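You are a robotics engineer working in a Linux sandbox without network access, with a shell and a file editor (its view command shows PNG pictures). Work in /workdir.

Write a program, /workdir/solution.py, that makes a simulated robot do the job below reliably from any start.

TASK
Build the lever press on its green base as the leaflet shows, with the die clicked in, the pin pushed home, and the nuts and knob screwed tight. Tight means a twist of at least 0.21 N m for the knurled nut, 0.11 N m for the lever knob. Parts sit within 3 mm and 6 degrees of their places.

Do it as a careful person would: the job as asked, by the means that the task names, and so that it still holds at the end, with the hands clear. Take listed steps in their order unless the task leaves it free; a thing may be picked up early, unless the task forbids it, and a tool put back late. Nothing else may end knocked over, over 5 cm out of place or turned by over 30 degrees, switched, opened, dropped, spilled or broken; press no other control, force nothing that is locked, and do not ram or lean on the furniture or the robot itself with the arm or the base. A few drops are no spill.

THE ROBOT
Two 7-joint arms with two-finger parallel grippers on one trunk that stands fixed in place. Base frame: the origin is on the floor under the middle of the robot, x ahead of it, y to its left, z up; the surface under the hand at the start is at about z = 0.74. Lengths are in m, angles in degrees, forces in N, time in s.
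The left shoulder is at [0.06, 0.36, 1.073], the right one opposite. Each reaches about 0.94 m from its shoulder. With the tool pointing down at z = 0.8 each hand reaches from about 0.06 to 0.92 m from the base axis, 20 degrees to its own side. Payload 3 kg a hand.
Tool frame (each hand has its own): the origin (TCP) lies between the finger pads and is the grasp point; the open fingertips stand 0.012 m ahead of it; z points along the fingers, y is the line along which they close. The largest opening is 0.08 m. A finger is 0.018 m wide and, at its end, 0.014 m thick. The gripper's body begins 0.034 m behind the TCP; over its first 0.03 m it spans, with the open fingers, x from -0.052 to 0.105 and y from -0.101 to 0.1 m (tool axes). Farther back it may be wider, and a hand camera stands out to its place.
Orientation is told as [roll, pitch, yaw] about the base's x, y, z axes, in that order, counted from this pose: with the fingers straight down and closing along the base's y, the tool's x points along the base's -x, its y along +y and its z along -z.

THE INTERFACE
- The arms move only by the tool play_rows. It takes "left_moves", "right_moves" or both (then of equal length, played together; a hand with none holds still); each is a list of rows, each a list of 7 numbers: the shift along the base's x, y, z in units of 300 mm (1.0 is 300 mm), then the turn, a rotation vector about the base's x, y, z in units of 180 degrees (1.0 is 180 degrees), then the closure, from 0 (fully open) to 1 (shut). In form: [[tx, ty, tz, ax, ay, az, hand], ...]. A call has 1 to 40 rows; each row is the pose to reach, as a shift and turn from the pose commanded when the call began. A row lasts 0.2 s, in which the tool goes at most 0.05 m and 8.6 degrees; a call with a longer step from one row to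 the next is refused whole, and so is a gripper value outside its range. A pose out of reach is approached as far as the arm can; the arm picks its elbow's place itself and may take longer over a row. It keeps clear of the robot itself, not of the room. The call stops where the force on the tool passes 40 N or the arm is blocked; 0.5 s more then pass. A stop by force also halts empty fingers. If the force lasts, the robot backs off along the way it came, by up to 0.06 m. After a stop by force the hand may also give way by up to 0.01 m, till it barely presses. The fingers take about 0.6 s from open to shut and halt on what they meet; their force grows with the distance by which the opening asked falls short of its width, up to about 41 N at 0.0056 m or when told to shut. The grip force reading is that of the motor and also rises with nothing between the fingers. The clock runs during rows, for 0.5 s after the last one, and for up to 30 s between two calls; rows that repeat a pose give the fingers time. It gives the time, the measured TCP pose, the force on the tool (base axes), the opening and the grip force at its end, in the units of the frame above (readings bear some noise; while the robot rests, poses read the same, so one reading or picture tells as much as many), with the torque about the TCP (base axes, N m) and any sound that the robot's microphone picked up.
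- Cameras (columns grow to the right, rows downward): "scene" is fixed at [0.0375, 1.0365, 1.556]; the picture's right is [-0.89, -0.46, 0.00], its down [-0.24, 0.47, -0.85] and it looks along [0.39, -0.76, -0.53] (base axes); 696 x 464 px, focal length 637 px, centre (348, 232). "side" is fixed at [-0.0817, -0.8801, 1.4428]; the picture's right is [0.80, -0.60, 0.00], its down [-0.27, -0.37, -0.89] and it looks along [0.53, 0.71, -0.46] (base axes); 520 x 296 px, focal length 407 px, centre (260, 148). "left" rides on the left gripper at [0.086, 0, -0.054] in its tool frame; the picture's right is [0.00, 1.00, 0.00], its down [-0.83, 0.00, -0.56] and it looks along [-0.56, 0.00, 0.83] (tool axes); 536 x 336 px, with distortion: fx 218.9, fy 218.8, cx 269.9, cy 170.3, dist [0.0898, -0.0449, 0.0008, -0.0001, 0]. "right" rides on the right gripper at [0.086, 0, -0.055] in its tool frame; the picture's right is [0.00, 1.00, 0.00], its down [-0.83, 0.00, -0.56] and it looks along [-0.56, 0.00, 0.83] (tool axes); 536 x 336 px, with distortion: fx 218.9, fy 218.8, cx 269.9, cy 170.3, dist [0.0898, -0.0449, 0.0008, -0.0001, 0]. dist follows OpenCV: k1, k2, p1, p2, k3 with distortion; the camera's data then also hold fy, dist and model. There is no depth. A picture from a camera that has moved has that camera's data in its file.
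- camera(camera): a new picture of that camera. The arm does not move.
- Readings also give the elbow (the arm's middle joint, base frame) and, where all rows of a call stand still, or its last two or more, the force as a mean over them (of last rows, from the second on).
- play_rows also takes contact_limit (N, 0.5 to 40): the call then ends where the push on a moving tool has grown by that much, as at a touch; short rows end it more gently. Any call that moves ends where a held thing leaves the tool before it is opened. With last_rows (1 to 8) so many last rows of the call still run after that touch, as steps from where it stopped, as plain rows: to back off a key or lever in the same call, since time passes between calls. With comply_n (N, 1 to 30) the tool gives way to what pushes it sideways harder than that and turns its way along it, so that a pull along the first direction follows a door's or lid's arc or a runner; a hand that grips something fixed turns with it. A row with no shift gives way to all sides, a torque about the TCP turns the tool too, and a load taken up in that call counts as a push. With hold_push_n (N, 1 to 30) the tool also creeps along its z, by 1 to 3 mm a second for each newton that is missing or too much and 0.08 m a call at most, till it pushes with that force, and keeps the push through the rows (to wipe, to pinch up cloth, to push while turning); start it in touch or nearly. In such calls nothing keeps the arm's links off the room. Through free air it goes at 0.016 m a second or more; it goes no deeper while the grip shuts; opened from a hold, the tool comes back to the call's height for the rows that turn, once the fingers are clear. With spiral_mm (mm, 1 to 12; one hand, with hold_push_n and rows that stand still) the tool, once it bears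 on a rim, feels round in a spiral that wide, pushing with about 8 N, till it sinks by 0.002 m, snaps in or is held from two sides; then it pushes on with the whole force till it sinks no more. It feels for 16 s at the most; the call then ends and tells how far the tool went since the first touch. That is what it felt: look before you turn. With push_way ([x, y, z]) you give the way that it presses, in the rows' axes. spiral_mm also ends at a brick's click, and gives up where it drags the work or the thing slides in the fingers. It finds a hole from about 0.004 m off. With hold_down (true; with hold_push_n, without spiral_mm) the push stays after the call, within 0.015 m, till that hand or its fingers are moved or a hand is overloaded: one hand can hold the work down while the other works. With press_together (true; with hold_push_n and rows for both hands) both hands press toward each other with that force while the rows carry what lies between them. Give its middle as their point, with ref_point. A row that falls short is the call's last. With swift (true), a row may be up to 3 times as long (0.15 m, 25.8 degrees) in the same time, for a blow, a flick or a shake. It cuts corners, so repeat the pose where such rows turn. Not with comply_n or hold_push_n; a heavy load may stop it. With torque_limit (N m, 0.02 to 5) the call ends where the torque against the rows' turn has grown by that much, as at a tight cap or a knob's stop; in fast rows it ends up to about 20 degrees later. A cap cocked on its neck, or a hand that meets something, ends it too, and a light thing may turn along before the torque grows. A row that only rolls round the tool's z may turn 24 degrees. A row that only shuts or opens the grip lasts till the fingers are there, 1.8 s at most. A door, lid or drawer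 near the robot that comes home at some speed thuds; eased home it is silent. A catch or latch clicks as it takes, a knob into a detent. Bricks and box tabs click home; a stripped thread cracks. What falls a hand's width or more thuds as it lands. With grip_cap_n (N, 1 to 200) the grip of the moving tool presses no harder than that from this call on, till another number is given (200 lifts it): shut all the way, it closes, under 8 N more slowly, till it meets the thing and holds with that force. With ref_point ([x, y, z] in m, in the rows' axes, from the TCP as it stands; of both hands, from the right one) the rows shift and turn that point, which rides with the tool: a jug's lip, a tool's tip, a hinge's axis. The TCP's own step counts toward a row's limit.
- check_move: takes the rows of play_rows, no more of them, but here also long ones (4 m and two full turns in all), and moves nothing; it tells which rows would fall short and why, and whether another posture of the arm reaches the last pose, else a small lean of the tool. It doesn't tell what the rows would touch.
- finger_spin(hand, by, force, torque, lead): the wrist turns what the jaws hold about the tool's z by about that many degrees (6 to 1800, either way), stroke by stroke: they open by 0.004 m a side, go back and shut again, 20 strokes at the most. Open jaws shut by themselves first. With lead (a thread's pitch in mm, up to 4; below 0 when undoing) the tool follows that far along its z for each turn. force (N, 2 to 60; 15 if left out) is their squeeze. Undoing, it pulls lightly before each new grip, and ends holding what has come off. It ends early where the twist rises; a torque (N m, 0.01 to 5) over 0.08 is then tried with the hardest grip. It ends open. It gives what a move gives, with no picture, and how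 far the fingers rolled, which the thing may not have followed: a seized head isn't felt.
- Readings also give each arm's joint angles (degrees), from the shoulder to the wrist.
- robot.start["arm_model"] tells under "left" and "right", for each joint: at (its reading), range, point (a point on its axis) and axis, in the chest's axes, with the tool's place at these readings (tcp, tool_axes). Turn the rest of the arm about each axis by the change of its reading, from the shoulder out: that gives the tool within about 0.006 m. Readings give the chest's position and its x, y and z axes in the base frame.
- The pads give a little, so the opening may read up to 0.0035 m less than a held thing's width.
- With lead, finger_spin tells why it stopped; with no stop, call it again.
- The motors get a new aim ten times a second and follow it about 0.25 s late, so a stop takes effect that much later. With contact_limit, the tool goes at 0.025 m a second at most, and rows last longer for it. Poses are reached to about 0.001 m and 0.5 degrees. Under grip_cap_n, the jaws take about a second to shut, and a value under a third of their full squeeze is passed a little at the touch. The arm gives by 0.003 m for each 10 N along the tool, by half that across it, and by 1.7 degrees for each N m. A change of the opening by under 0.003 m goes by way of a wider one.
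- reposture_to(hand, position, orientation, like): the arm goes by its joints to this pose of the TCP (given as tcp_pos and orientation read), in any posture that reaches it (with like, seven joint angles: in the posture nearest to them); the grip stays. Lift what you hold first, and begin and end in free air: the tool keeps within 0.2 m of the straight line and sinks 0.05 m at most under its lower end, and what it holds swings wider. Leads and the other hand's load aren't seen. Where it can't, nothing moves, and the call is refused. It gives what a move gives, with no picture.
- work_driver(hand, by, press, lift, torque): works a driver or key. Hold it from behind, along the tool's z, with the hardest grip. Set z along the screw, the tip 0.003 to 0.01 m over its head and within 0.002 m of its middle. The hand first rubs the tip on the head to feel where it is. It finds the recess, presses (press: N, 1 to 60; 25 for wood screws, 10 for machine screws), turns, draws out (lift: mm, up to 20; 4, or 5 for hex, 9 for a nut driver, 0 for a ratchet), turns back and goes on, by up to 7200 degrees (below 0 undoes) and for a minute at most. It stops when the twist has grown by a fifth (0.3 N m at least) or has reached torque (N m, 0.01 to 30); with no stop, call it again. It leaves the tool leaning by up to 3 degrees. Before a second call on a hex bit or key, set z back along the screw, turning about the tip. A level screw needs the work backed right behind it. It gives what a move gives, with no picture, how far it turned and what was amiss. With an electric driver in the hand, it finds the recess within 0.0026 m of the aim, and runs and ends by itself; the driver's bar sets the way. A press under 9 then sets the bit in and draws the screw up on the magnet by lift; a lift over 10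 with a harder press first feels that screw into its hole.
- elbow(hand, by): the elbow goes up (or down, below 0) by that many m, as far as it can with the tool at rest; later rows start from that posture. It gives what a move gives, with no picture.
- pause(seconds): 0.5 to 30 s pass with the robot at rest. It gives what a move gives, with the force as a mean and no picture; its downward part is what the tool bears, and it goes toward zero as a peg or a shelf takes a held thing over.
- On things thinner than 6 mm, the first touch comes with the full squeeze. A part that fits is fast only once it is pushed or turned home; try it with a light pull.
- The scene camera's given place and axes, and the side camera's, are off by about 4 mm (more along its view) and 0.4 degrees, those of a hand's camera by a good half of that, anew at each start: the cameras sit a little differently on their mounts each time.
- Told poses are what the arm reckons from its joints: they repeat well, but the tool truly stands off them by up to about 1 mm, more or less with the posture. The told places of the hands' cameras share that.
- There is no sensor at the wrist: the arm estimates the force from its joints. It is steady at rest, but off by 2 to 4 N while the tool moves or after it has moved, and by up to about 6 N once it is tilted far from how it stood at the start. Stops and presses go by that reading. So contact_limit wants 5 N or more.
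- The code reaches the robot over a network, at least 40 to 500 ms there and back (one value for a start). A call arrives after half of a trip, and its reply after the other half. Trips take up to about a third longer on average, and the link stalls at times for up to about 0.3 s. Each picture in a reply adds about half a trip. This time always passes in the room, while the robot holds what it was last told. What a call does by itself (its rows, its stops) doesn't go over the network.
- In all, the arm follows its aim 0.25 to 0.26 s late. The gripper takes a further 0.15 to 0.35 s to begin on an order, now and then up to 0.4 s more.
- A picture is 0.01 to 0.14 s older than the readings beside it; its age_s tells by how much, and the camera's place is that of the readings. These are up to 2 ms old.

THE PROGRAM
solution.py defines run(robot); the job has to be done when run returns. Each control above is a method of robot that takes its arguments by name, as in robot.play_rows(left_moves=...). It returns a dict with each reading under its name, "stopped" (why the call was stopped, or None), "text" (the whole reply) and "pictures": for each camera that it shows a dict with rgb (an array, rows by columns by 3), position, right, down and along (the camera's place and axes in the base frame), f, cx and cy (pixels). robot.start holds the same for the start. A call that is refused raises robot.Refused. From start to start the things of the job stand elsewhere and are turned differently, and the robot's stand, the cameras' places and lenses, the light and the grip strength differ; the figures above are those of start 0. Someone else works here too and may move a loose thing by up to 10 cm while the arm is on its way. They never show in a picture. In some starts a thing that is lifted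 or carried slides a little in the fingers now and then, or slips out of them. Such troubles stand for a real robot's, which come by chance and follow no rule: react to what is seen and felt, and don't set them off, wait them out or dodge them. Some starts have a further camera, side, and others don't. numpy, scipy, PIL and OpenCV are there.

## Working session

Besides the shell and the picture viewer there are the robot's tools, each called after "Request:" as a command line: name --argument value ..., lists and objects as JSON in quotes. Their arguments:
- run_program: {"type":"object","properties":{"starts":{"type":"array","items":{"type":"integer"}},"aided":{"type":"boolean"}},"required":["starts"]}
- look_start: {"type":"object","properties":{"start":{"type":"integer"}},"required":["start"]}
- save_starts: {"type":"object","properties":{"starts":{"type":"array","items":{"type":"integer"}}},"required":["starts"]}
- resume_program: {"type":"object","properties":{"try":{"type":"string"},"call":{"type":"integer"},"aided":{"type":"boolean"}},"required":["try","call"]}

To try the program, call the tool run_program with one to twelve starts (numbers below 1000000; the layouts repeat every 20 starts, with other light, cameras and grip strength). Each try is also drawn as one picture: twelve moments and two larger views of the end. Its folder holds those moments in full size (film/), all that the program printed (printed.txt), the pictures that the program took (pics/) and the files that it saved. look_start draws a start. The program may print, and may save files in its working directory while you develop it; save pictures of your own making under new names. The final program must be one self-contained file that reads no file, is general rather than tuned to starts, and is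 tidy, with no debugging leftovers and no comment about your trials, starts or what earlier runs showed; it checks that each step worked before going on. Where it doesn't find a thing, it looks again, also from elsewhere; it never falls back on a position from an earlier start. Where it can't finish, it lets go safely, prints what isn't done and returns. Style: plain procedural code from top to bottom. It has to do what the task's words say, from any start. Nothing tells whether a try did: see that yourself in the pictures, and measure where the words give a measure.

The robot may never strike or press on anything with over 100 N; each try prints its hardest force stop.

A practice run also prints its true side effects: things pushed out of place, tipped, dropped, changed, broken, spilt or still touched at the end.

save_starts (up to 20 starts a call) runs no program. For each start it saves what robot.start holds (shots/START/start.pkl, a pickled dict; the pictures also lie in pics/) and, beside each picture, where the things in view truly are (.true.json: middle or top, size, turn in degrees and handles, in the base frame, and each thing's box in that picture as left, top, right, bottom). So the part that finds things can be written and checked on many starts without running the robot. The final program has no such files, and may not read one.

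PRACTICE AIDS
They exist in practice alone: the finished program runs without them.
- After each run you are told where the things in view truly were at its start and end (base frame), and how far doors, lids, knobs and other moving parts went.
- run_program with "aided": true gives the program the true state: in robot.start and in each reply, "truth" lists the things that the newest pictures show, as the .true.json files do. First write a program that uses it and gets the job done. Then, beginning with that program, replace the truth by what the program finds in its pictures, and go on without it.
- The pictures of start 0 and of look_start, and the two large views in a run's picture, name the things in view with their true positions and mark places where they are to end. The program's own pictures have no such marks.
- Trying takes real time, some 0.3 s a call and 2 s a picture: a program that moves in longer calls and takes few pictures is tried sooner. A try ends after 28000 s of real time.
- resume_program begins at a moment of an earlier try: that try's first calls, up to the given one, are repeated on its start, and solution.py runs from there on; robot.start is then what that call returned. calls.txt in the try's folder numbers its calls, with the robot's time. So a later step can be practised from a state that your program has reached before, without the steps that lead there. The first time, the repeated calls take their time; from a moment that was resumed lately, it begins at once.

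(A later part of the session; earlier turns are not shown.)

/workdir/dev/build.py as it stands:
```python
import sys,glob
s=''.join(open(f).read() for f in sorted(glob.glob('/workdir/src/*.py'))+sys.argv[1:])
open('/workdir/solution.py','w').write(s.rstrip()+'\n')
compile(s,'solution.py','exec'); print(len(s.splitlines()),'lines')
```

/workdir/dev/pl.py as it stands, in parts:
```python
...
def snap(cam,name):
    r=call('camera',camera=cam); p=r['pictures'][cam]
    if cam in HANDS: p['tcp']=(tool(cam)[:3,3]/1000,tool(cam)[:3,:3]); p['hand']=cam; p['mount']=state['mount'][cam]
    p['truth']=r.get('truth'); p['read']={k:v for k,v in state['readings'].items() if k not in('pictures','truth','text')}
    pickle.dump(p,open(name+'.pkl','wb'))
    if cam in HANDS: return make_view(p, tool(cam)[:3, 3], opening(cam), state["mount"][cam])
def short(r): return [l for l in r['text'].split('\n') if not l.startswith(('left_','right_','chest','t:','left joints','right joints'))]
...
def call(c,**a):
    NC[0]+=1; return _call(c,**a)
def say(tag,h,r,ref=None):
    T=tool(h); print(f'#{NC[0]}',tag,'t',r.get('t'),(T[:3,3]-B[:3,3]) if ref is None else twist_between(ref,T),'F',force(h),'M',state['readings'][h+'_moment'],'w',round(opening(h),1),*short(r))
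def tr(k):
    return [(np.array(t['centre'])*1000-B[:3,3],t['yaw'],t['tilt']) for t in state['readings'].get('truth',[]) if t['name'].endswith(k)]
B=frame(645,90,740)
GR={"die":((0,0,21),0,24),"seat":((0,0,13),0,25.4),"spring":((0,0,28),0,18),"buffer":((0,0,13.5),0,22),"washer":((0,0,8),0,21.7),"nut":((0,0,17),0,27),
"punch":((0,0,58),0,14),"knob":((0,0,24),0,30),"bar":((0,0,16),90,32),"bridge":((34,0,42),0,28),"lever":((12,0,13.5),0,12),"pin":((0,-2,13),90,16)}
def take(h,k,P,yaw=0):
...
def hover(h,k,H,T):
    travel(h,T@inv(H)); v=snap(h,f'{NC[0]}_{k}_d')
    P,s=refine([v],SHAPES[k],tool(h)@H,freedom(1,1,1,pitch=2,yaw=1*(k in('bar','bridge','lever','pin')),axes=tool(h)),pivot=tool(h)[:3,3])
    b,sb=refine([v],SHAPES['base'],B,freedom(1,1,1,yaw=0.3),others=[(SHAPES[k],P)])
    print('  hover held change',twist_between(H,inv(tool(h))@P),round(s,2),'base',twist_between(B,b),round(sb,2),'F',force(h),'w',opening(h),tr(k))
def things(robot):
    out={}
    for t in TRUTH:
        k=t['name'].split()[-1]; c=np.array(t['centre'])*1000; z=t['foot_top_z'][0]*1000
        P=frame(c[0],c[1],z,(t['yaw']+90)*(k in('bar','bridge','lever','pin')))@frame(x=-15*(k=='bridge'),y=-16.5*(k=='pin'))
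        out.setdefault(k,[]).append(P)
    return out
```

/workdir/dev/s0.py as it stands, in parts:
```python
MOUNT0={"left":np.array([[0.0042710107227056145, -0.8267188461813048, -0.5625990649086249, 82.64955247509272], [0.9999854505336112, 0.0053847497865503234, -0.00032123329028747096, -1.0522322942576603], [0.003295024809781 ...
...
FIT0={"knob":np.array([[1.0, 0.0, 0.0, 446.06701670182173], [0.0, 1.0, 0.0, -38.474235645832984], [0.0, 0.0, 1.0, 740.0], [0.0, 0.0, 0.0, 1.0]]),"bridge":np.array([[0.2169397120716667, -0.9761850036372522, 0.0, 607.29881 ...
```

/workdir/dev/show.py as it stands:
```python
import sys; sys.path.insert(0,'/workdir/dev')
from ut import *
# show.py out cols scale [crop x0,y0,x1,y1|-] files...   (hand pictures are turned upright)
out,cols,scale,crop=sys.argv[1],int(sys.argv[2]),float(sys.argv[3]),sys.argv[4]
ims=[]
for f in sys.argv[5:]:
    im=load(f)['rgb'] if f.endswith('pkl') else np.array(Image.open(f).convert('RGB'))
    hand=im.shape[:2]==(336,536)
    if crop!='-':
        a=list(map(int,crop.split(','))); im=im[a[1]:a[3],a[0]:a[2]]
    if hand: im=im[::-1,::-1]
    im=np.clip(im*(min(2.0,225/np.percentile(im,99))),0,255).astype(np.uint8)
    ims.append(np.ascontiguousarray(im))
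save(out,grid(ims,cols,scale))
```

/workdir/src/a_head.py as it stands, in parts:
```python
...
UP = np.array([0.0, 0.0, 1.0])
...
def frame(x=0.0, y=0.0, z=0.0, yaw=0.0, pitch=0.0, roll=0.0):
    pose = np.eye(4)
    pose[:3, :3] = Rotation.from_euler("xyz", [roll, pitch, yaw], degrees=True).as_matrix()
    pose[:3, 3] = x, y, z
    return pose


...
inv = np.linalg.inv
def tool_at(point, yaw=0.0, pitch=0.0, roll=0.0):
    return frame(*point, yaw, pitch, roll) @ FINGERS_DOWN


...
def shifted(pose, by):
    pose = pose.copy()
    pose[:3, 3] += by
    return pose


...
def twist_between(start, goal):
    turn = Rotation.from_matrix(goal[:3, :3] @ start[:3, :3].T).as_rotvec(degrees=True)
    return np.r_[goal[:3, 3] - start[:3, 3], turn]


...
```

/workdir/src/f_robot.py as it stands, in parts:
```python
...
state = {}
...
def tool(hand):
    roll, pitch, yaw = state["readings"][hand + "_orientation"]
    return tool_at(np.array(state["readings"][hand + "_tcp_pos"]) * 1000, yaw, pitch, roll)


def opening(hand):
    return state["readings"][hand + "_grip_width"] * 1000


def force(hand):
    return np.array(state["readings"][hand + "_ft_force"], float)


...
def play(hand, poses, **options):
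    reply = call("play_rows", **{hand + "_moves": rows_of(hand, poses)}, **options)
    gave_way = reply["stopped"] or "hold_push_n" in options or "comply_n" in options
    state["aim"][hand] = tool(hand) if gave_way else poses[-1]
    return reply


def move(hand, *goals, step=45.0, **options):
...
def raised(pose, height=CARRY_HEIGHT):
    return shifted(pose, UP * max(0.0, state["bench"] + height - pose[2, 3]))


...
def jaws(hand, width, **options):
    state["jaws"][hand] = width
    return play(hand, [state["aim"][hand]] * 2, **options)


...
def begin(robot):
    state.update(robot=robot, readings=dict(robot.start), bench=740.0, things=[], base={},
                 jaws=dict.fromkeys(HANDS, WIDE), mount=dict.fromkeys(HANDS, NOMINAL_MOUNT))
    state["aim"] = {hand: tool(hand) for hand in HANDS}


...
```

View /workdir/v/a.png

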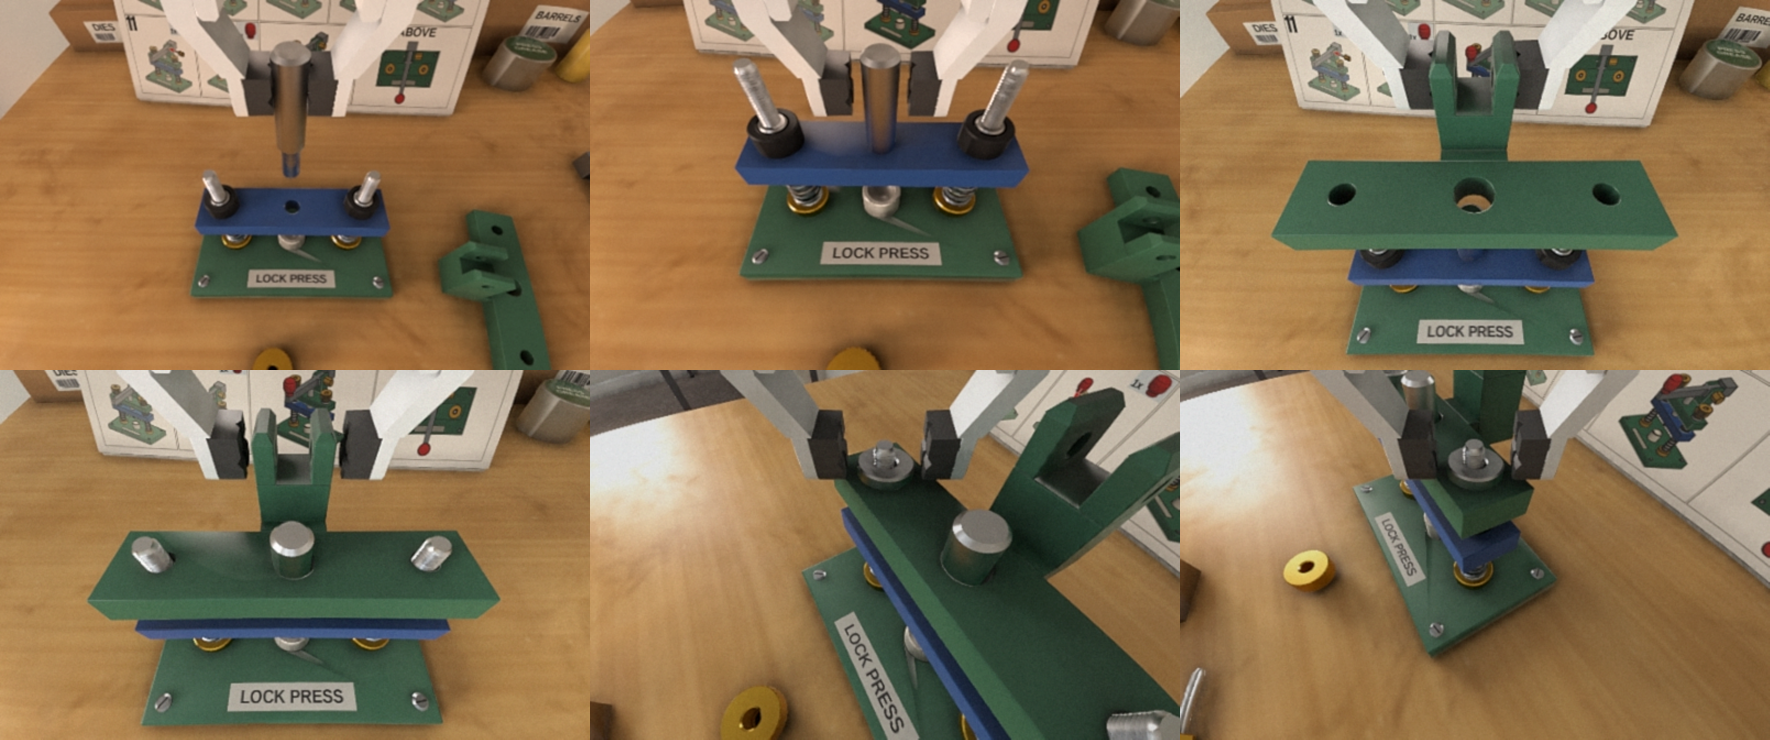

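```bash
cd /workdir && tail -2 runs/009_start0/calls.txt
cat > dev/p3.py <<'EOF'
def run(robot):
    begin(robot); state['mount']=MOUNT0; T=things(robot); NC[0]=189
    for h,k,P,yaw,y,z0,zr in (('left','nut',T['nut'][1],-30,48,112,102),('right','nut',T['nut'][0],30,-48,112,102)):
        at=lambda x,y,z,yaw=0: B@frame(x,y+0.7*(h=='right'),z,yaw)
        H=take(h,k,P,yaw)
        hover(h,k,H,at(0,y,z0))
        r=move(h,at(0,y,zr)@inv(H),step=0.7,contact_limit=5); say(k+' down',h,r,at(0,y,zr)@inv(H))
        snap(h,f'{NC[0]}_{k}_on'); print(tr(k))
        for by in (180,360,720,1800,1800):
            r=call('finger_spin',hand=h,by=by,force=15,torque=0.3,lead=1.25); say(f'spin {by}',h,r,at(0,y,zr)@inv(H)); state['aim'][h]=tool(h); state['jaws'][h]=opening(h)
            snap(h,f'{NC[0]}_{k}_in'); print(tr(k),tr('bridge'))
            if r['stopped']: break
        move(h,raised(state['aim'][h]))
EOF
python dev/build.py dev/pl.py dev/s0.py dev/p3.py
```

```text
188 290.0 s camera
189 291.4 s play_rows
600 lines
```

Request:
resume_program --try "009_start0" --call 189 --aided true

```text
start 0: the program ran to its end; ended at 750 s after 49 calls; force stops 0; side effects: none; picture: runs/010_start0/film.png
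truly, at the start (base frame, m): spring seat middle [0.776, 0.101, 0.744], turned -143.0 degrees; return spring middle [0.511, 0.308, 0.757], turned 117.0 degrees; rubber buffer middle [0.734, -0.003, 0.746], turned -145.0 degrees; thick washer middle [0.475, -0.102, 0.76], turned -79.0 degrees; spring seat middle [0.53, 0.254, 0.744], turned -9.0 degrees; return spring middle [0.725, 0.373, 0.757], turned 179.0 degrees; rubber buffer middle [0.681, 0.397, 0.746], turned -180.0 degrees; thick washer middle [0.484, -0.151, 0.76], turned -79.0 degrees; slide bar middle [0.617, 0.288, 0.747], turned -89.0 degrees; punch middle [0.455, 0.135, 0.78], turned -103.0 degrees; press bridge middle [0.61, -0.068, 0.765], turned -13.0 degrees; press lever middle [0.66, -0.229, 0.75], turned -97.0 degrees; pivot pin middle [0.474, 0.045, 0.747], turned -114.0 degrees; nest die middle [0.698, 0.278, 0.75], turned -127.0 degrees; knurled nut middle [0.542, -0.203, 0.748], turned 175.0 degrees; knurled nut middle [0.55, 0.102, 0.748], turned 131.0 degrees
truly, at the end (base frame, m): spring seat middle [0.645, 0.042, 0.758], turned -141.0 degrees; return spring middle [0.645, 0.137, 0.779], turned 118.0 degrees; rubber buffer middle [0.646, 0.042, 0.816], turned -145.0 degrees; thick washer middle [0.644, 0.138, 0.839], turned -81.0 degrees; spring seat middle [0.645, 0.138, 0.758], turned -9.0 degrees; rubber buffer middle [0.645, 0.138, 0.816], turned -179.0 degrees; thick washer middle [0.645, 0.042, 0.839], turned -83.0 degrees; slide bar middle [0.645, 0.09, 0.803], turned -90.0 degrees; punch middle [0.645, 0.09, 0.82], turned -76.0 degrees; press bridge middle [0.66, 0.09, 0.848], turned -89.0 degrees; press lever middle [0.66, -0.229, 0.75], turned -97.0 degrees; pivot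 pin middle [0.474, 0.045, 0.747], turned -114.0 degrees; nest die middle [0.645, 0.09, 0.758], turned -127.0 degrees; knurled nut middle [0.645, 0.042, 0.85], turned 25.0 degrees; knurled nut middle [0.645, 0.138, 0.85], turned -10.0 degrees; lever knob middle [0.447, -0.039, 0.757], turned -87.0 degrees
t on nothing
[(array([-103., -293.,    8.]), 175.0, 0), (array([  0.,  48., 110.]), -10.0, 0)] [(array([ 15.,   0., 108.]), -89.0, 0)]
#220 down nut t 515.5 [ 0.13  0.03 -0.15  0.04  0.14  0.2 ] F [-1.1  1.4  0. ] M [-0.26, -0.23, 0.28] w 42.9
#221 shut t 516.8 [ 0.13 -0.07 -0.05  0.09  0.05 -0.3 ] F [-1.4  1.2  0.1] M [-0.2, -0.34, 0.09] w 26.1
  fit [1.77 0.47 0.05 0.   0.   0.  ] 0.77 held [ 0.08  0.1  -0.05  0.1   0.   -0.3 ] [ 0.09 -0.03 -0.05  0.1   0.   -0.3 ] 0.82
#223 lift t 518.5 [-101.2 -292.5   46.2] F [-0.1 -0.8  1.3] M [0.03, -0.16, 0.09] w 26.1
  hover held change [ 0.3  -0.1  -0.76  0.   -1.47  0.  ] 0.84 base [-0.27  0.52  0.57  0.    0.    0.17] 0.49 F [-1.5  1.1 -1.2] w 26.1 [(array([ -1., -48., 120.]), 175.0, 2), (array([  0.,  48., 110.]), -10.0, 0)]
#226 nut down t 523.5 [ 0.43  0.16  7.15  0.04  0.14 -0.2 ] F [ 1.1  0.8 -0.1] M [-0.15, -0.08, 0.2] w 26.1 stopped in row 5 (right hand): the force on the tool changed by as much as was asked; the commanded pose now lies on the row's line, as far along as the tool got
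[(array([  0., -48., 117.]), 174.0, 0), (array([  0.,  48., 110.]), -10.0, 0)]
#228 spin 180 t 541.2 [ 0.73  0.26  6.75  0.14 -0.04 -0.2 ] F [0.5 1.4 2. ] M [-0.38, -0.1, 0.08] w 41.4 fingers rolled: 180.0 strokes: 3
[(array([  0., -48., 116.]), -6.0, 0), (array([  0.,  48., 110.]), -10.0, 0)] [(array([ 15.,   0., 108.]), -89.0, 0)]
#230 spin 360 t 572.1 [ 0.13 -0.24  6.25  0.27 -0.08 -1.  ] F [-0.3  1.4 -1. ] M [-0.25, -0.14, 0.15] w 41.4 fingers rolled: 360.0 strokes: 4
[(array([  0., -48., 115.]), -7.0, 0), (array([  0.,  48., 110.]), -10.0, 0)] [(array([ 15.,   0., 108.]), -89.0, 0)]
#232 spin 720 t 626.0 [ 0.23 -0.14  5.85  0.25  0.37 -1.4 ] F [-1.3 -0.5  3. ] M [-0.13, -0.03, 0.01] w 41.4 fingers rolled: 720.0 strokes: 6
[(array([  0., -48., 112.]), -7.0, 0), (array([  0.,  48., 110.]), -10.0, 0)] [(array([ 15.,   0., 108.]), -89.0, 0)]
#234 spin 1800 t 695.1 [  -0.17    1.56    5.05   -0.05   -0.11 -112.  ] F [-1.7 -0.2 -0.6] M [-0.05, -0.11, -0.01] w 41.7 fingers rolled: 1010.0 strokes: 7
[(array([  0., -48., 110.]), 29.0, 0), (array([  0.,  48., 110.]), -10.0, 0)] [(array([ 15.,   0., 108.]), -89.0, 0)]
#236 spin 1800 t 749.1 [ 0.03 -0.34  5.25  0.64 -0.21 30.4 ] F [1.1 0.5 1.7] M [-0.16, 0.06, 0.03] w 41.1 fingers rolled: 396.0 strokes: 5 stopped: the twist at the wrist rose to the torque asked for
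[(array([  0., -48., 110.]), 25.0, 0), (array([  0.,  48., 110.]), -10.0, 0)] [(array([ 15.,   0., 108.]), -89.0, 0)]
```

```bash
cd /workdir && head -17 runs/010_start0/printed.txt | cut -c1-420;  python dev/show.py v/a.png 4 1.6 140,150,400,336 runs/010_start0/*_nut_{on,in}.pkl; ls runs/010_start0/*_nut_{on,in}.pkl | xargs -n1 basename | tr '\n' ' '
```

```text
#195 down nut t 303.1 [ 0.4  -0.38  0.06 -0.1  -0.17 -0.1 ] F [ 1.6 -0.8  0.1] M [0.02, 0.14, 0.2] w 43.2
#196 shut t 305.2 [ 0.4  -0.28 -0.14 -0.1  -0.17 -0.1 ] F [ 1.  -1.3  0.2] M [0.14, 0.12, 0.17] w 27.3
  fit [ 0.8  -0.12  0.04  0.    0.    0.  ] 0.73 held [ 0.54  0.04 -0.14 -0.    0.2  -0.1 ] [ 0.23 -0.11 -0.14 -0.    0.2  -0.1 ] 0.71
#198 lift t 306.9 [-93.2  11.9  47. ] F [ 1.7 -1.4 -1.3] M [0.12, 0.24, -0.01] w 27.3
  hover held change [ 0.77 -0.13 -0.54  0.    0.6   0.  ] 0.76 base [-0.57  0.26  0.27  0.    0.   -0.06] 0.51 F [ 1.8 -0.4 -0.7] w 27.3 [(array([-103., -293.,    8.]), 175.0, 0), (array([  0.,  48., 120.]), 132.0, 1)]
#201 nut down t 311.4 [ 0.53 -0.33  6.94 -0.1  -0.17 -0.1 ] F [ 2.6 -0.9  0.4] M [-0.04, 0.32, 0.14] w 27.3 stopped in row 6 (left hand): the force on the tool changed by as much as was asked; the commanded pose now lies on the row's line, as far along as the tool got
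[(array([-103., -293.,    8.]), 175.0, 0), (array([  0.,  48., 117.]), 132.0, 0)]
#203 spin 180 t 319.6 [ -0.27   1.57   6.24   0.27  -0.16 179.9 ] F [1.2 0.6 0.9] M [-0.15, 0.16, 0.01] w 42.6 fingers rolled: 180.0 strokes: 2
[(array([-103., -293.,    8.]), 175.0, 0), (array([  0.,  48., 116.]), -48.0, 0)] [(array([ 17.,  -1., 107.]), -90.0, 5)]
#205 spin 360 t 349.0 [ -0.47   0.37   5.14  -0.16  -0.27 179.3 ] F [ 1.5 -0.9  0.9] M [0.11, 0.15, 0.08] w 42.6 fingers rolled: 360.0 strokes: 3
[(array([-103., -293.,    8.]), 175.0, 0), (array([  0.,  48., 115.]), -48.0, 0)] [(array([ 17.,  -1., 107.]), -90.0, 5)]
#207 spin 720 t 403.7 [ -1.07   0.67   3.54   0.38  -0.59 178.9 ] F [ 1.3 -0.9  0.5] M [-0.02, 0.18, 0.07] w 43.2 fingers rolled: 720.0 strokes: 5
[(array([-103., -293.,    8.]), 175.0, 0), (array([  0.,  48., 112.]), -39.0, 0)] [(array([ 17.,  -1., 107.]), -90.0, 5)]
#209 spin 1800 t 471.8 [  1.23  -0.73   2.14  -0.    -0.19 148.  ] F [ 1.4  0.2 -0.9] M [-0.17, 0.26, -0.03] w 42.6 fingers rolled: 930.0 strokes: 6
[(array([-103., -293.,    8.]), 175.0, 0), (array([  0.,  48., 110.]), -12.0, 0)] [(array([ 15.,  -1., 108.]), -90.0, 0)]
#211 spin 1800 t 501.8 [ -22.37   12.07   -0.76    0.16    0.53 -154.6 ] F [ 1.5  0.2 -0.8] M [-0.17, 0.15, 0.09] w 0.0 fingers rolled: 41.0 strokes: 1 stopped: the grip shut on nothing
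[(array([-103., -293.,    8.]), 175.0, 0), (array([  0.,  48., 110.]), -10.0, 0)] [(array([ 15.,   0., 108.]), -89.0, 0)]
201_nut_on.pkl 203_nut_in.pkl 205_nut_in.pkl 207_nut_in.pkl 209_nut_in.pkl 211_nut_in.pkl 226_nut_on.pkl 228_nut_in.pkl 230_nut_in.pkl 232_nut_in.pkl 234_nut_in.pkl 236_nut_in.pkl 
```

View /workdir/v/a.png

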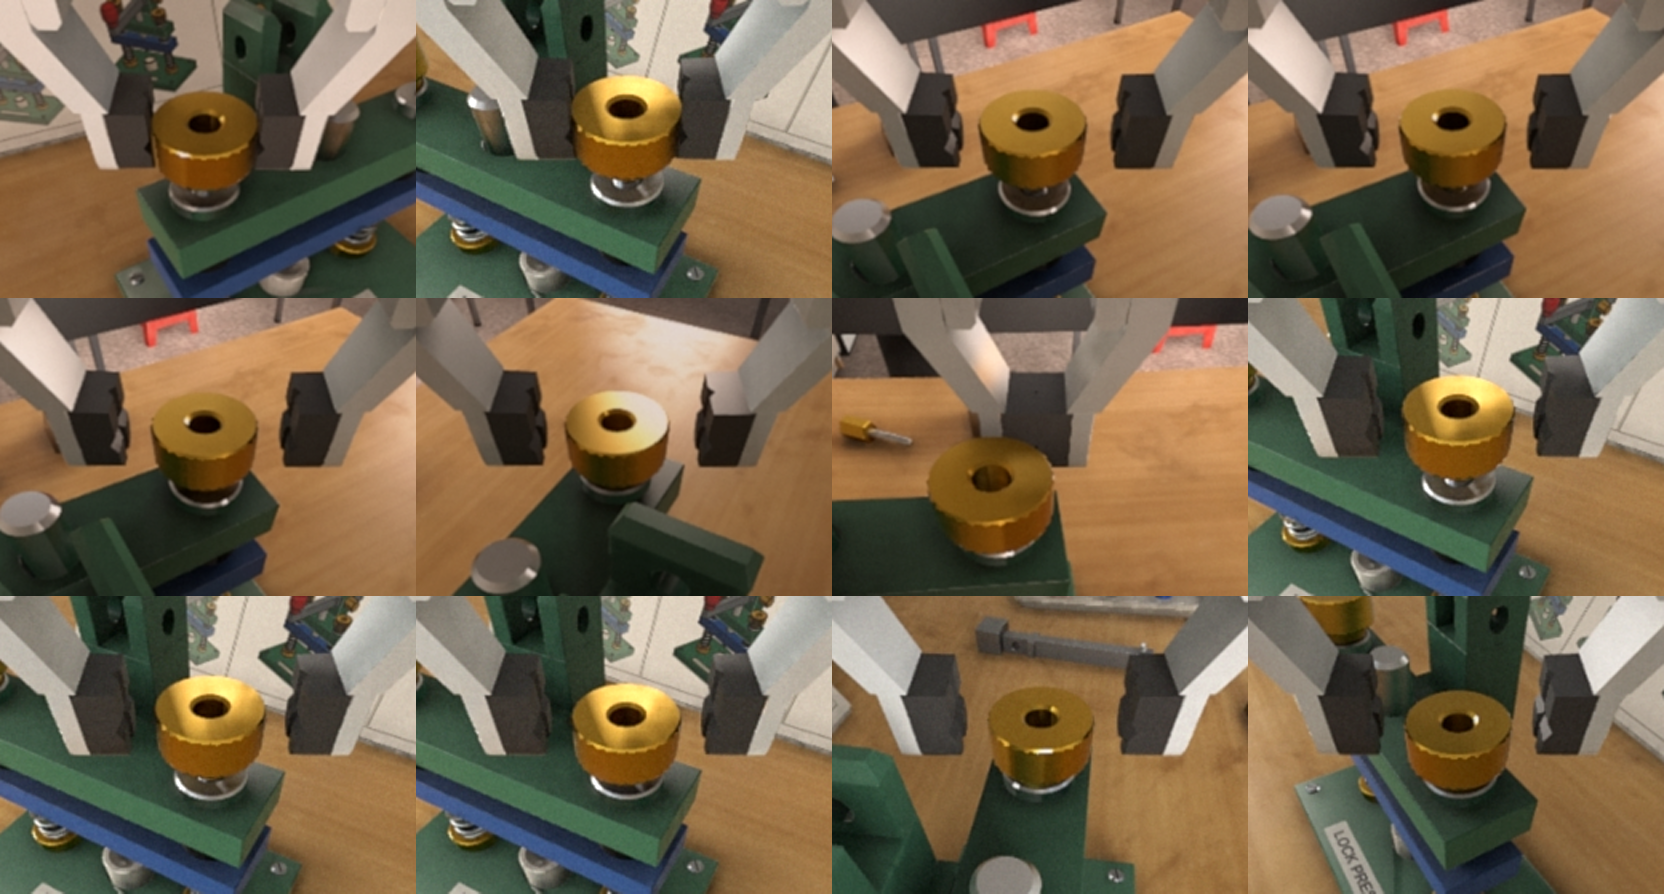

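```bash
cd /workdir
cat > dev/p3.py <<'EOF'
def run(robot):
    begin(robot); state['mount']=MOUNT0; T=things(robot); NC[0]=226
    h='right'; state['jaws'][h]=0; k='nut'
    A=tool(h); mz=lambda: state['readings'][h+'_moment'][2]
    for s in (0.5,0.5,0.5,0.5,3,3,3,3):
        r=call('pause',seconds=s); print(s,state['readings'][h+'_moment'],end=' ')
    print(r['text'])
    def at(a,dz): return shifted(A,-UP*dz)@frame(yaw=a)
    tot=0
    r=play(h,[at(a,0) for a in range(0,61,20)],grip_cap_n=12); tot=60; print(tr(k)[0],short(r))
    for i in range(9):
        dz=tot/360*1.25*0.6
        jaws(h,33); play(h,[at(60,dz)]+[at(a,dz) for a in range(40,-141,-20)]); jaws(h,0); m0=mz()
        r=play(h,[at(a,dz) for a in range(-120,61,20)],torque_limit=0.2); tot+=200
        call('camera',camera=h); print(NC[0],tot,r['t'],twist_between(at(60,dz),tool(h)),force(h),m0,mz(),opening(h),tr(k)[0],short(r))
        if r['stopped']: break
    for cap in (6,10,15,22,30,200):
        jaws(h,33); move(h,at(-140,dz)); m0=[call('pause',seconds=1)[h+'_moment'][2] for _ in range(4)]; jaws(h,0,grip_cap_n=cap)
        print('cap',cap,NC[0],m0,state['readings'][h+'_gripper_force'])
        for a in ((-100,-70,-60,-55,-50,-45,-40,-30) if cap==6 else (-138,-136,-134,-132,-130,-125,-120,-110)):
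            r=move(h,at(a,dz)); m=mz(); call('camera',camera=h)
            print((a,round(float(twist_between(at(a,dz),tool(h))[5]),1),m,tr(k)[0][1]),*short(r),end=' ')
        print()
    jaws(h,33)
    move(h,raised(state['aim'][h]))
EOF
python dev/build.py dev/pl.py dev/s0.py dev/p3.py
```

```text
612 lines
```

Request:
resume_program --try "010_start0" --call 226 --aided true

```text
start 0: the program ran to its end; ended at 699 s after 164 calls; force stops 0; side effects: none; picture: runs/011_start0/film.png
truly, at the start (base frame, m): spring seat middle [0.776, 0.101, 0.744], turned -143.0 degrees; return spring middle [0.511, 0.308, 0.757], turned 117.0 degrees; rubber buffer middle [0.734, -0.003, 0.746], turned -145.0 degrees; thick washer middle [0.475, -0.102, 0.76], turned -79.0 degrees; spring seat middle [0.53, 0.254, 0.744], turned -9.0 degrees; return spring middle [0.725, 0.373, 0.757], turned 179.0 degrees; rubber buffer middle [0.681, 0.397, 0.746], turned -180.0 degrees; thick washer middle [0.484, -0.151, 0.76], turned -79.0 degrees; slide bar middle [0.617, 0.288, 0.747], turned -89.0 degrees; punch middle [0.455, 0.135, 0.78], turned -103.0 degrees; press bridge middle [0.61, -0.068, 0.765], turned -13.0 degrees; press lever middle [0.66, -0.229, 0.75], turned -97.0 degrees; pivot pin middle [0.474, 0.045, 0.747], turned -114.0 degrees; nest die middle [0.698, 0.278, 0.75], turned -127.0 degrees; knurled nut middle [0.542, -0.203, 0.748], turned 175.0 degrees; knurled nut middle [0.55, 0.102, 0.748], turned 131.0 degrees
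truly, at the end (base frame, m): spring seat middle [0.645, 0.042, 0.758], turned -141.0 degrees; return spring middle [0.645, 0.137, 0.779], turned 118.0 degrees; rubber buffer middle [0.646, 0.042, 0.816], turned -145.0 degrees; thick washer middle [0.644, 0.138, 0.839], turned -81.0 degrees; spring seat middle [0.645, 0.138, 0.758], turned -9.0 degrees; return spring middle [0.645, 0.041, 0.779], turned 178.0 degrees; rubber buffer middle [0.645, 0.138, 0.816], turned -179.0 degrees; thick washer middle [0.645, 0.042, 0.839], turned -83.0 degrees; slide bar middle [0.645, 0.09, 0.803], turned -90.0 degrees; punch middle [0.645, 0.09, 0.82], turned -76.0 degrees; press bridge middle [0.66, 0.09, 0.848], turned -89.0 degrees; press lever middle [0.66, -0.229, 0.75], turned -97.0 degrees; pivot pin middle [0.474, 0.045, 0.747], turned -114.0 degrees; nest die middle [0.645, 0.09, 0.758], turned -127.0 degrees; knurled nut middle [0.645, 0.042, 0.854], turned 128.0 degrees; knurled nut middle [0.645, 0.138, 0.85], turned -10.0 degrees
ft_elbow: [0.004, 0.239, 1.3712]
right_tcp_pos: [0.6456, 0.0428, 0.866]
right_orientation: [0.1, 0.0, 29.8]
right_ft_force: [1.7, 0.3, 0.1]
right_mean force: [1.67, 0.33, 0.15]
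right_moment: [-0.18, -0.09, 0.12]
right_grip_width: 0.0261
right_gripper_force: 40.5
right_joint angles: [38.5, 42.2, -4.9, 87.1, 4.4, 50.9, 2.3]
right_elbow: [0.2779, -0.1949, 1.2521]
chest position: [0.0003, -0.0001, 1.0729]
chest axes: [[1.0, 0.0, -0.0001], [0.0, 1.0, 0.0], [0.0001, 0.0, 1.0]]
(array([  0., -48., 116.]), 114.0, 0) []
240 260 554.1 [ 0.1  -0.1  -0.07  0.06  0.04 -0.1 ] [ 0.  -1.4  1.7] 0.14 0.15 27.599999999999998 (array([  0., -48., 116.]), -85.0, 0) []
245 460 564.2 [-0.4   0.1   0.04  0.01 -0.05  0.  ] [-1.   0.6  1. ] 0.01 0.06 26.4 (array([  0., -48., 115.]), 78.0, 0) []
250 660 571.6 [ -0.3    0.     0.36   0.44  -0.58 148.7 ] [0.1 1.8 1. ] 0.0 0.14 27.599999999999998 (array([  0., -48., 115.]), 27.0, 0) ['stopped in row 3 (right hand): the torque grew by the amount asked; the commanded pose is now the measured one']
cap 6 257 [0.14, 0.04, 0.13, 0.06] 4.0
(-100, 0.4, 0.28, -14.0) (-70, 0.1, 0.04, -44.0) (-60, 0.3, 0.08, -54.0) (-55, 0.2, 0.09, -59.0) (-50, 0.4, 0.21, -64.0) (-45, 0.4, 0.16, -69.0) (-40, 0.5, 0.13, -74.0) (-30, 0.4, 0.19, -84.0) 
cap 10 280 [0.1, 0.0, 0.02, 0.04] 11.5
(-138, 0.3, 0.06, -85.0) (-136, 0.5, 0.07, -87.0) (-134, 0.2, 0.19, -89.0) (-132, 0.4, 0.19, -91.0) (-130, 0.2, 0.31, -93.0) (-125, 0.2, 0.05, -98.0) (-120, 0.3, 0.18, -103.0) (-110, 0.3, 0.13, -113.0) 
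cap 15 303 [0.02, -0.03, -0.05, -0.08] 12.3
(-138, 0.5, 0.21, -114.0) (-136, 0.3, 0.01, -116.0) (-134, 0.4, 0.09, -118.0) (-132, 0.2, 0.25, -120.0) (-130, 0.3, -0.02, -122.0) (-125, 0.2, 0.09, -127.0) (-120, 0.1, 0.09, -133.0) (-110, 0.3, 0.17, -143.0) 
cap 22 326 [0.16, 0.12, 0.11, 0.16] 19.7
(-138, 0.3, 0.1, -145.0) (-136, 0.5, 0.01, -147.0) (-134, 0.3, 0.18, -149.0) (-132, 0.5, 0.15, -151.0) (-130, 0.2, 0.23, -153.0) (-125, 0.4, 0.1, -158.0) (-120, 0.3, -0.01, -163.0) (-110, 0.4, 0.01, -173.0) 
cap 30 349 [0.1, -0.01, 0.02, 0.02] 23.5
(-138, 0.3, 0.05, -175.0) (-136, 0.5, 0.14, -176.0) (-134, 0.2, 0.23, -179.0) (-132, 0.2, -0.16, 179.0) (-130, 0.2, 0.13, 177.0) (-125, 0.3, -0.02, 172.0) (-120, 0.2, 0.08, 167.0) (-110, 0.3, 0.08, 157.0) 
cap 200 372 [0.14, 0.11, 0.13, 0.2] 41.1
(-138, 0.4, 0.19, 156.0) (-136, 0.4, 0.15, 154.0) (-134, 0.1, 0.14, 151.0) (-132, 0.3, 0.15, 149.0) (-130, 0.5, 0.22, 148.0) (-125, 0.4, 0.12, 143.0) (-120, 0.3, -0.03, 138.0) (-110, 0.2, 0.11, 128.0)
```

```bash
cd /workdir && head -c 400 runs/011_start0/printed.txt; cat > dev/p3.py <<'EOF'
def run(robot):
    begin(robot); state['mount']=MOUNT0; T=things(robot); NC[0]=389
    h='right'; state['jaws'][h]=33; k='nut'
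    A=tool_at(tool(h)[:3,3],30); mz=lambda: state['readings'][h+'_moment'][2]
    def at(a,dz): return shifted(A,-UP*dz)@frame(yaw=a)
    tot=0
    print([call('pause',seconds=0.5)[h+'_moment'][2] for _ in range(30)])
    for i in range(6):
        dz=tot/360*1.25*0.9
        jaws(h,33); move(h,at(-140,dz)); jaws(h,0,grip_cap_n=6); m0=mz()
        r=play(h,[at(a,dz) for a in range(-120,61,20)]); tot+=200
        call('camera',camera=h); print(NC[0],tot,twist_between(at(60,dz),tool(h))[:3],force(h),m0,mz(),state['readings'][h+'_gripper_force'],tr(k)[0],short(r))
    for cap in (6,10,15,22,30,200):
        jaws(h,33); m0=[move(h,at(a,dz))[h+'_moment'][2] for a in range(-160,-139,2)]; jaws(h,0,grip_cap_n=cap)
        print('cap',cap,NC[0],np.mean(m0).round(2),np.std(m0).round(2),end=': ')
        gf=[]
        for a in range(-136,-90,4):
            r=move(h,at(a,dz)); m=mz(); gf.append(r[h+'_gripper_force']); print(m,*short(r),end=' ')
        call('camera',camera=h); print('|',np.mean(gf).round(1),twist_between(at(a,dz),tool(h))[5].round(1),tr(k)[0],force(h))
    jaws(h,33)
    move(h,raised(state['aim'][h]))
EOF
python dev/build.py dev/pl.py dev/s0.py dev/p3.py
```

```text
0.5 [-0.14, -0.09, 0.17] 0.5 [-0.16, -0.09, 0.22] 0.5 [-0.16, -0.09, 0.23] 0.5 [-0.18, -0.11, 0.19] 3 [-0.19, -0.14, 0.16] 3 [-0.23, -0.12, 0.17] 3 [-0.14, -0.1, 0.15] 3 [-0.18, -0.09, 0.12] t: 542.1
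left_tcp_pos: [0.3999, 0.4798, 1.0498]
left_orientation: [-0.1, 0.2, -20.0]
left_ft_force: [1.7, -0.9, -0.4]
left_mean force: [1.28, -0.7, -0.44]
left_moment: [0.08, 0.23, -0.01]
left_grip_width: 0.0
608 lines
```

Request:
resume_program --try "011_start0" --call 389 --aided true

```text
start 0: the program ran to its end; ended at 973 s after 223 calls; force stops 0; side effects: none; picture: runs/012_start0/film.png
truly, at the start (base frame, m): spring seat middle [0.776, 0.101, 0.744], turned -143.0 degrees; return spring middle [0.511, 0.308, 0.757], turned 117.0 degrees; rubber buffer middle [0.734, -0.003, 0.746], turned -145.0 degrees; thick washer middle [0.475, -0.102, 0.76], turned -79.0 degrees; spring seat middle [0.53, 0.254, 0.744], turned -9.0 degrees; return spring middle [0.725, 0.373, 0.757], turned 179.0 degrees; rubber buffer middle [0.681, 0.397, 0.746], turned -180.0 degrees; thick washer middle [0.484, -0.151, 0.76], turned -79.0 degrees; slide bar middle [0.617, 0.288, 0.747], turned -89.0 degrees; punch middle [0.455, 0.135, 0.78], turned -103.0 degrees; press bridge middle [0.61, -0.068, 0.765], turned -13.0 degrees; press lever middle [0.66, -0.229, 0.75], turned -97.0 degrees; pivot pin middle [0.474, 0.045, 0.747], turned -114.0 degrees; nest die middle [0.698, 0.278, 0.75], turned -127.0 degrees; knurled nut middle [0.542, -0.203, 0.748], turned 175.0 degrees; knurled nut middle [0.55, 0.102, 0.748], turned 131.0 degrees
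truly, at the end (base frame, m): spring seat middle [0.645, 0.042, 0.758], turned -141.0 degrees; return spring middle [0.645, 0.137, 0.779], turned 118.0 degrees; thick washer middle [0.644, 0.138, 0.839], turned -81.0 degrees; spring seat middle [0.645, 0.138, 0.758], turned -9.0 degrees; return spring middle [0.645, 0.041, 0.779], turned 178.0 degrees; rubber buffer middle [0.645, 0.138, 0.816], turned -179.0 degrees; thick washer middle [0.645, 0.042, 0.839], turned -83.0 degrees; slide bar middle [0.645, 0.09, 0.803], turned -90.0 degrees; punch middle [0.645, 0.09, 0.82], turned -76.0 degrees; press bridge middle [0.66, 0.09, 0.848], turned -89.0 degrees; press lever middle [0.66, -0.229, 0.75], turned -97.0 degrees; pivot pin middle [0.474, 0.045, 0.747], turned -114.0 degrees; nest die middle [0.645, 0.09, 0.758], turned -127.0 degrees; knurled nut middle [0.645, 0.042, 0.85], turned 17.0 degrees; knurled nut middle [0.645, 0.138, 0.85], turned -10.0 degrees; lever knob middle [0.447, -0.039, 0.757], turned -87.0 degrees
[-0.04, 0.0, 0.03, 0.09, 0.13, 0.09, 0.1, -0.01, 0.02, 0.02, 0.05, -0.01, -0.07, -0.04, -0.04, -0.1, -0.12, -0.04, -0.06, -0.06, -0.05, -0.02, 0.01, 0.0, 0.02, -0.01, -0.04, -0.1, -0.13, -0.11]
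424 200 [ 0.1 -0.1 -0.2] [-1.5  0.7  1.8] 0.09 -0.13 3.9 (array([  0., -48., 113.]), -66.0, 0) []
430 400 [ 0.1  -0.1   0.23] [1.1 0.  1.8] 0.02 0.19 8.7 (array([  0., -48., 112.]), 95.0, 0) []
436 600 [ 0.    0.   -0.25] [-1.7 -0.1  2. ] 0.09 0.13 4.0 (array([  0., -48., 112.]), -102.0, 0) []
442 800 [ 0.2  -0.2   0.48] [ 0.4 -0.5  1. ] 0.12 0.17 4.9 (array([  0., -48., 111.]), 81.0, 0) []
448 1000 [ 0.5 -0.4 -0.1] [-2.6 -0.6  2. ] -0.04 0.2 4.9 (array([  0., -48., 111.]), -98.0, 0) []
454 1200 [ 0.2   0.2  -0.27] [-2.6  0.4  1.9] -0.01 0.17 2.9 (array([  0., -48., 110.]), -159.0, 0) ['stopped in row 6 (right hand): the held thing left the tool; the commanded pose is now the measured one']
cap 6 467 0.03 0.11: 0.03 0.16 0.1 0.09 0.04 0.06 0.02 -0.05 0.11 0.1 0.1 -0.01 | 3.2 0.3 (array([  0., -48., 110.]), 158.0, 0) [2.1 0.7 0.9]
cap 10 493 0.08 0.08: 0.08 0.12 0.04 0.08 -0.09 0.07 0.17 0.01 0.09 0.25 0.08 0.05 | 11.3 0.1 (array([  0., -48., 110.]), 110.0, 0) [-0.1  0.8  0.4]
cap 15 519 0.11 0.07: 0.04 0.18 0.02 -0.13 -0.01 0.14 0.12 0.19 0.29 0.06 0.05 -0.03 | 12.1 0.2 (array([  0., -48., 110.]), 62.0, 0) [1.2 0.8 1. ]
cap 22 545 0.08 0.08: 0.32 0.18 0.17 0.23 0.08 0.14 0.23 0.44 0.32 0.14 0.27 0.31 | 21.1 0.5 (array([  0., -48., 110.]), 27.0, 0) [-3.1  0.1  3.5]
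cap 30 571 0.05 0.09: 0.39 0.18 0.22 0.07 0.04 0.05 0.09 0.13 0.03 0.24 0.41 0.06 | 24.5 0.4 (array([  0., -48., 110.]), 24.0, 0) [-0.3 -1.   3.6]
cap 200 597 0.09 0.07: 0.53 0.58 0.78 0.56 0.5 0.41 0.16 0.24 0.28 0.0 0.13 0.64 | 41.0 0.9 (array([  0., -48., 110.]), 17.0, 0) [0.8 0.  2.9]
```

```bash
cd /workdir
cat > dev/p3.py <<'EOF'
def run(robot):
    begin(robot); state['mount']=MOUNT0; T=things(robot); NC[0]=612
    h='right'; k='lever'
    at=lambda x,y,z,yaw=0: B@frame(x,y+0.7*(h=='right'),z,yaw)
    H=take(h,k,FIT0[k],0)
    hover(h,k,H,at(-11,0,137))
    r=move(h,at(-11,0,114.5)@inv(H),step=1.5,contact_limit=6); say(k+' down',h,r,at(-11,0,114.5)@inv(H))
    r=jaws(h,GR[k][2]+8); say('open',h,r); snap(h,f'{NC[0]}_{k}_in'); print(tr(k))
    k='pin'
    H=take(h,k,shifted(FIT0[k],UP*0.5),0)
    pin=lambda y: at(34,y,121.3)@frame(pitch=12)@frame(z=-7)
    hover(h,k,H,pin(-61))
    r=move(h,pin(-22),step=1.5,contact_limit=6); say('pin in',h,r,pin(-24)@inv(H)); snap(h,f'{NC[0]}_{k}_in'); print(tr(k),tr('lever'))
    for n in (8,15):
        r=play(h,[state['aim'][h]]*8,hold_push_n=n,push_way=[0,1,0]); say(f'push {n}',h,r,pin(-24)@inv(H))
    r=jaws(h,GR[k][2]+6); say('open',h,r); snap(h,f'{NC[0]}_{k}_in'); print(tr(k),tr('lever'))
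    k='knob'
    H=take(h,k,FIT0[k],30)
    hover(h,k,H,at(-83,0,139))
    r=move(h,at(-83,0,128)@inv(H),step=0.7,contact_limit=5); say(k+' down',h,r,at(-83,0,128)@inv(H)); snap(h,f'{NC[0]}_{k}_in'); print(tr(k),tr('lever'),tr('bar'))
EOF
python dev/build.py dev/pl.py dev/s0.py dev/p3.py
```

```text
607 lines
```

Request:
resume_program --try "012_start0" --call 612 --aided true

```text
start 0: the program ran to its end; ended at 1035 s after 42 calls; force stops 0; side effects: press knob is still touched; picture: runs/013_start0/film.png
truly, at the start (base frame, m): spring seat middle [0.776, 0.101, 0.744], turned -143.0 degrees; return spring middle [0.511, 0.308, 0.757], turned 117.0 degrees; rubber buffer middle [0.734, -0.003, 0.746], turned -145.0 degrees; thick washer middle [0.475, -0.102, 0.76], turned -79.0 degrees; spring seat middle [0.53, 0.254, 0.744], turned -9.0 degrees; return spring middle [0.725, 0.373, 0.757], turned 179.0 degrees; rubber buffer middle [0.681, 0.397, 0.746], turned -180.0 degrees; thick washer middle [0.484, -0.151, 0.76], turned -79.0 degrees; slide bar middle [0.617, 0.288, 0.747], turned -89.0 degrees; punch middle [0.455, 0.135, 0.78], turned -103.0 degrees; press bridge middle [0.61, -0.068, 0.765], turned -13.0 degrees; press lever middle [0.66, -0.229, 0.75], turned -97.0 degrees; pivot pin middle [0.474, 0.045, 0.747], turned -114.0 degrees; nest die middle [0.698, 0.278, 0.75], turned -127.0 degrees; knurled nut middle [0.542, -0.203, 0.748], turned 175.0 degrees; knurled nut middle [0.55, 0.102, 0.748], turned 131.0 degrees
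truly, at the end (base frame, m): spring seat middle [0.645, 0.042, 0.758], turned -141.0 degrees; return spring middle [0.645, 0.137, 0.779], turned 118.0 degrees; rubber buffer middle [0.645, 0.042, 0.816], turned -145.0 degrees; thick washer middle [0.644, 0.138, 0.839], turned -81.0 degrees; spring seat middle [0.645, 0.138, 0.758], turned -9.0 degrees; return spring middle [0.645, 0.041, 0.779], turned 178.0 degrees; rubber buffer middle [0.645, 0.138, 0.816], turned -179.0 degrees; thick washer middle [0.645, 0.042, 0.839], turned -83.0 degrees; slide bar middle [0.645, 0.09, 0.803], turned -90.0 degrees; punch middle [0.645, 0.09, 0.82], turned -76.0 degrees; press bridge middle [0.66, 0.09, 0.848], turned -89.0 degrees; press lever middle [0.634, 0.09, 0.864], turned -90.0 degrees; pivot pin middle [0.669, 0.028, 0.761], turned 178.0 degrees; nest die middle [0.645, 0.09, 0.758], turned -127.0 degrees; knurled nut middle [0.645, 0.042, 0.85], turned 17.0 degrees; knurled nut middle [0.645, 0.138, 0.85], turned -10.0 degrees
77  0.4   0.85  0.1  -0.2   0.1 ] F [ 3.   0.5 -0.7] M [0.05, -0.19, 0.29] w 12.0
#624 open t 994.1 [  0.3   0.9 128. ] F [ 0.1 -0.2  0.3] M [-0.04, -0.04, 0.08] w 19.8
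[(array([-11.,   0., 124.]), -90.0, 1)]
#630 down pin t 1001.1 [-0.48  0.48  0.01 -0.13 -0.05 -0.05] F [0.5 0.2 1.9] M [-0.04, 0.07, 0.16] w 31.8
#631 shut t 1002.5 [-0.58  0.48  0.11 -0.13 -0.05 -0.05] F [0.3 0.1 2.6] M [0.03, 0.0, 0.19] w 14.4
  fit [-0.03  1.13 -0.01  0.    0.    0.87] 0.74 held [ 0.2  -0.69  0.11 -0.1  -0.1  -0.05] [-0.28 -0.13  0.11 -0.1  -0.1   0.6 ] 0.62
#633 lift t 1004.2 [-179.1  -60.5   43.5] F [ 0.9  1.  -1.2] M [-0.14, 0.12, 0.13] w 14.4
  hover held change [-0.03 -0.01 -0.27 -0.   -0.3  -0.69] 0.65 base [0.3  0.61 0.05 0.   0.   0.19] 0.24 F [1.  0.7 1.3] w 14.4 [(array([ 33., -45., 120.]), 180.0, 90)]
#636 pin in t 1010.0 [  1.63 -32.7   -0.67  27.92  -4.07 -17.73] F [1.5 0.4 0.5] M [-0.12, -0.02, -0.06] w 14.4 stopped in row 7 (right hand): the force on the tool changed by as much as was asked; the commanded pose now lies on the row's line, as far along as the tool got
[(array([ 41., -40., 129.]), 97.0, 118)] [(array([-11.,   0., 124.]), -90.0, 1)]
#638 push 8 t 1012.3 [  1.73 -13.8    0.73  28.11  -4.2  -17.75] F [ 1.6 -0.9  4. ] M [-0.24, -0.1, 0.11] w 14.4
#639 push 15 t 1014.5 [  4.43  -5.6    4.33  28.26  -4.5  -17.72] F [ -1.2 -14.2   9.6] M [-0.1, 0.0, 0.23] w 14.4
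#640 open t 1016.7 [ 38.9 -31.4 131.7] F [ 1.7 -0.4  1.2] M [-0.11, 0.17, 0.06] w 22.5 heard: thud
[(array([ 24., -62.,  21.]), 178.0, 90)] [(array([-11.,  -1., 124.]), -89.0, 1)]
#647 down knob t 1025.1 [-0.15 -0.22 -0.21 -0.14  0.04  0.2 ] F [0.6 0.2 0.8] M [-0.04, 0.08, 0.11] w 46.5
#648 shut t 1027.0 [-0.25 -0.22 -0.31 -0.14  0.04  0.2 ] F [ 0.8 -0.1  1.5] M [-0.02, 0.01, 0.05] w 28.5
  fit [ 0.78 -0.2   0.01  0.    0.    0.  ] 0.87 held [-0.37  0.11 -0.31 -0.1  -0.1   0.2 ] [-0.79  0.02 -0.31 -0.1  -0.1   0.2 ] 0.56
#650 lift t 1028.7 [-197.9 -128.5   53.7] F [-0.3 -0.7  0.5] M [0.13, -0.3, -0.06] w 28.5
  hover held change [ 0.12 -0.04 -0.22 -0.    0.55  0.  ] 0.5 base [-0.01  1.01  0.18  0.    0.    0.17] 0.53 F [-1.7 -0.9  1.6] w 28.5 []
#653 knob down t 1035.0 [-0.08 -0.52  2.11 -0.05  0.09  0.2 ] F [ 0.6 -0.5  2.7] M [0.01, 0.17, 0.11] w 28.5 stopped in row 15 (right hand): the force on the tool changed by as much as was asked; the commanded pose now lies on the row's line, as far along as the tool got
[] [(array([-11.,   0., 124.]), -90.0, 3)] [(array([ 0.,  0., 63.]), -90.0, 0)]
```

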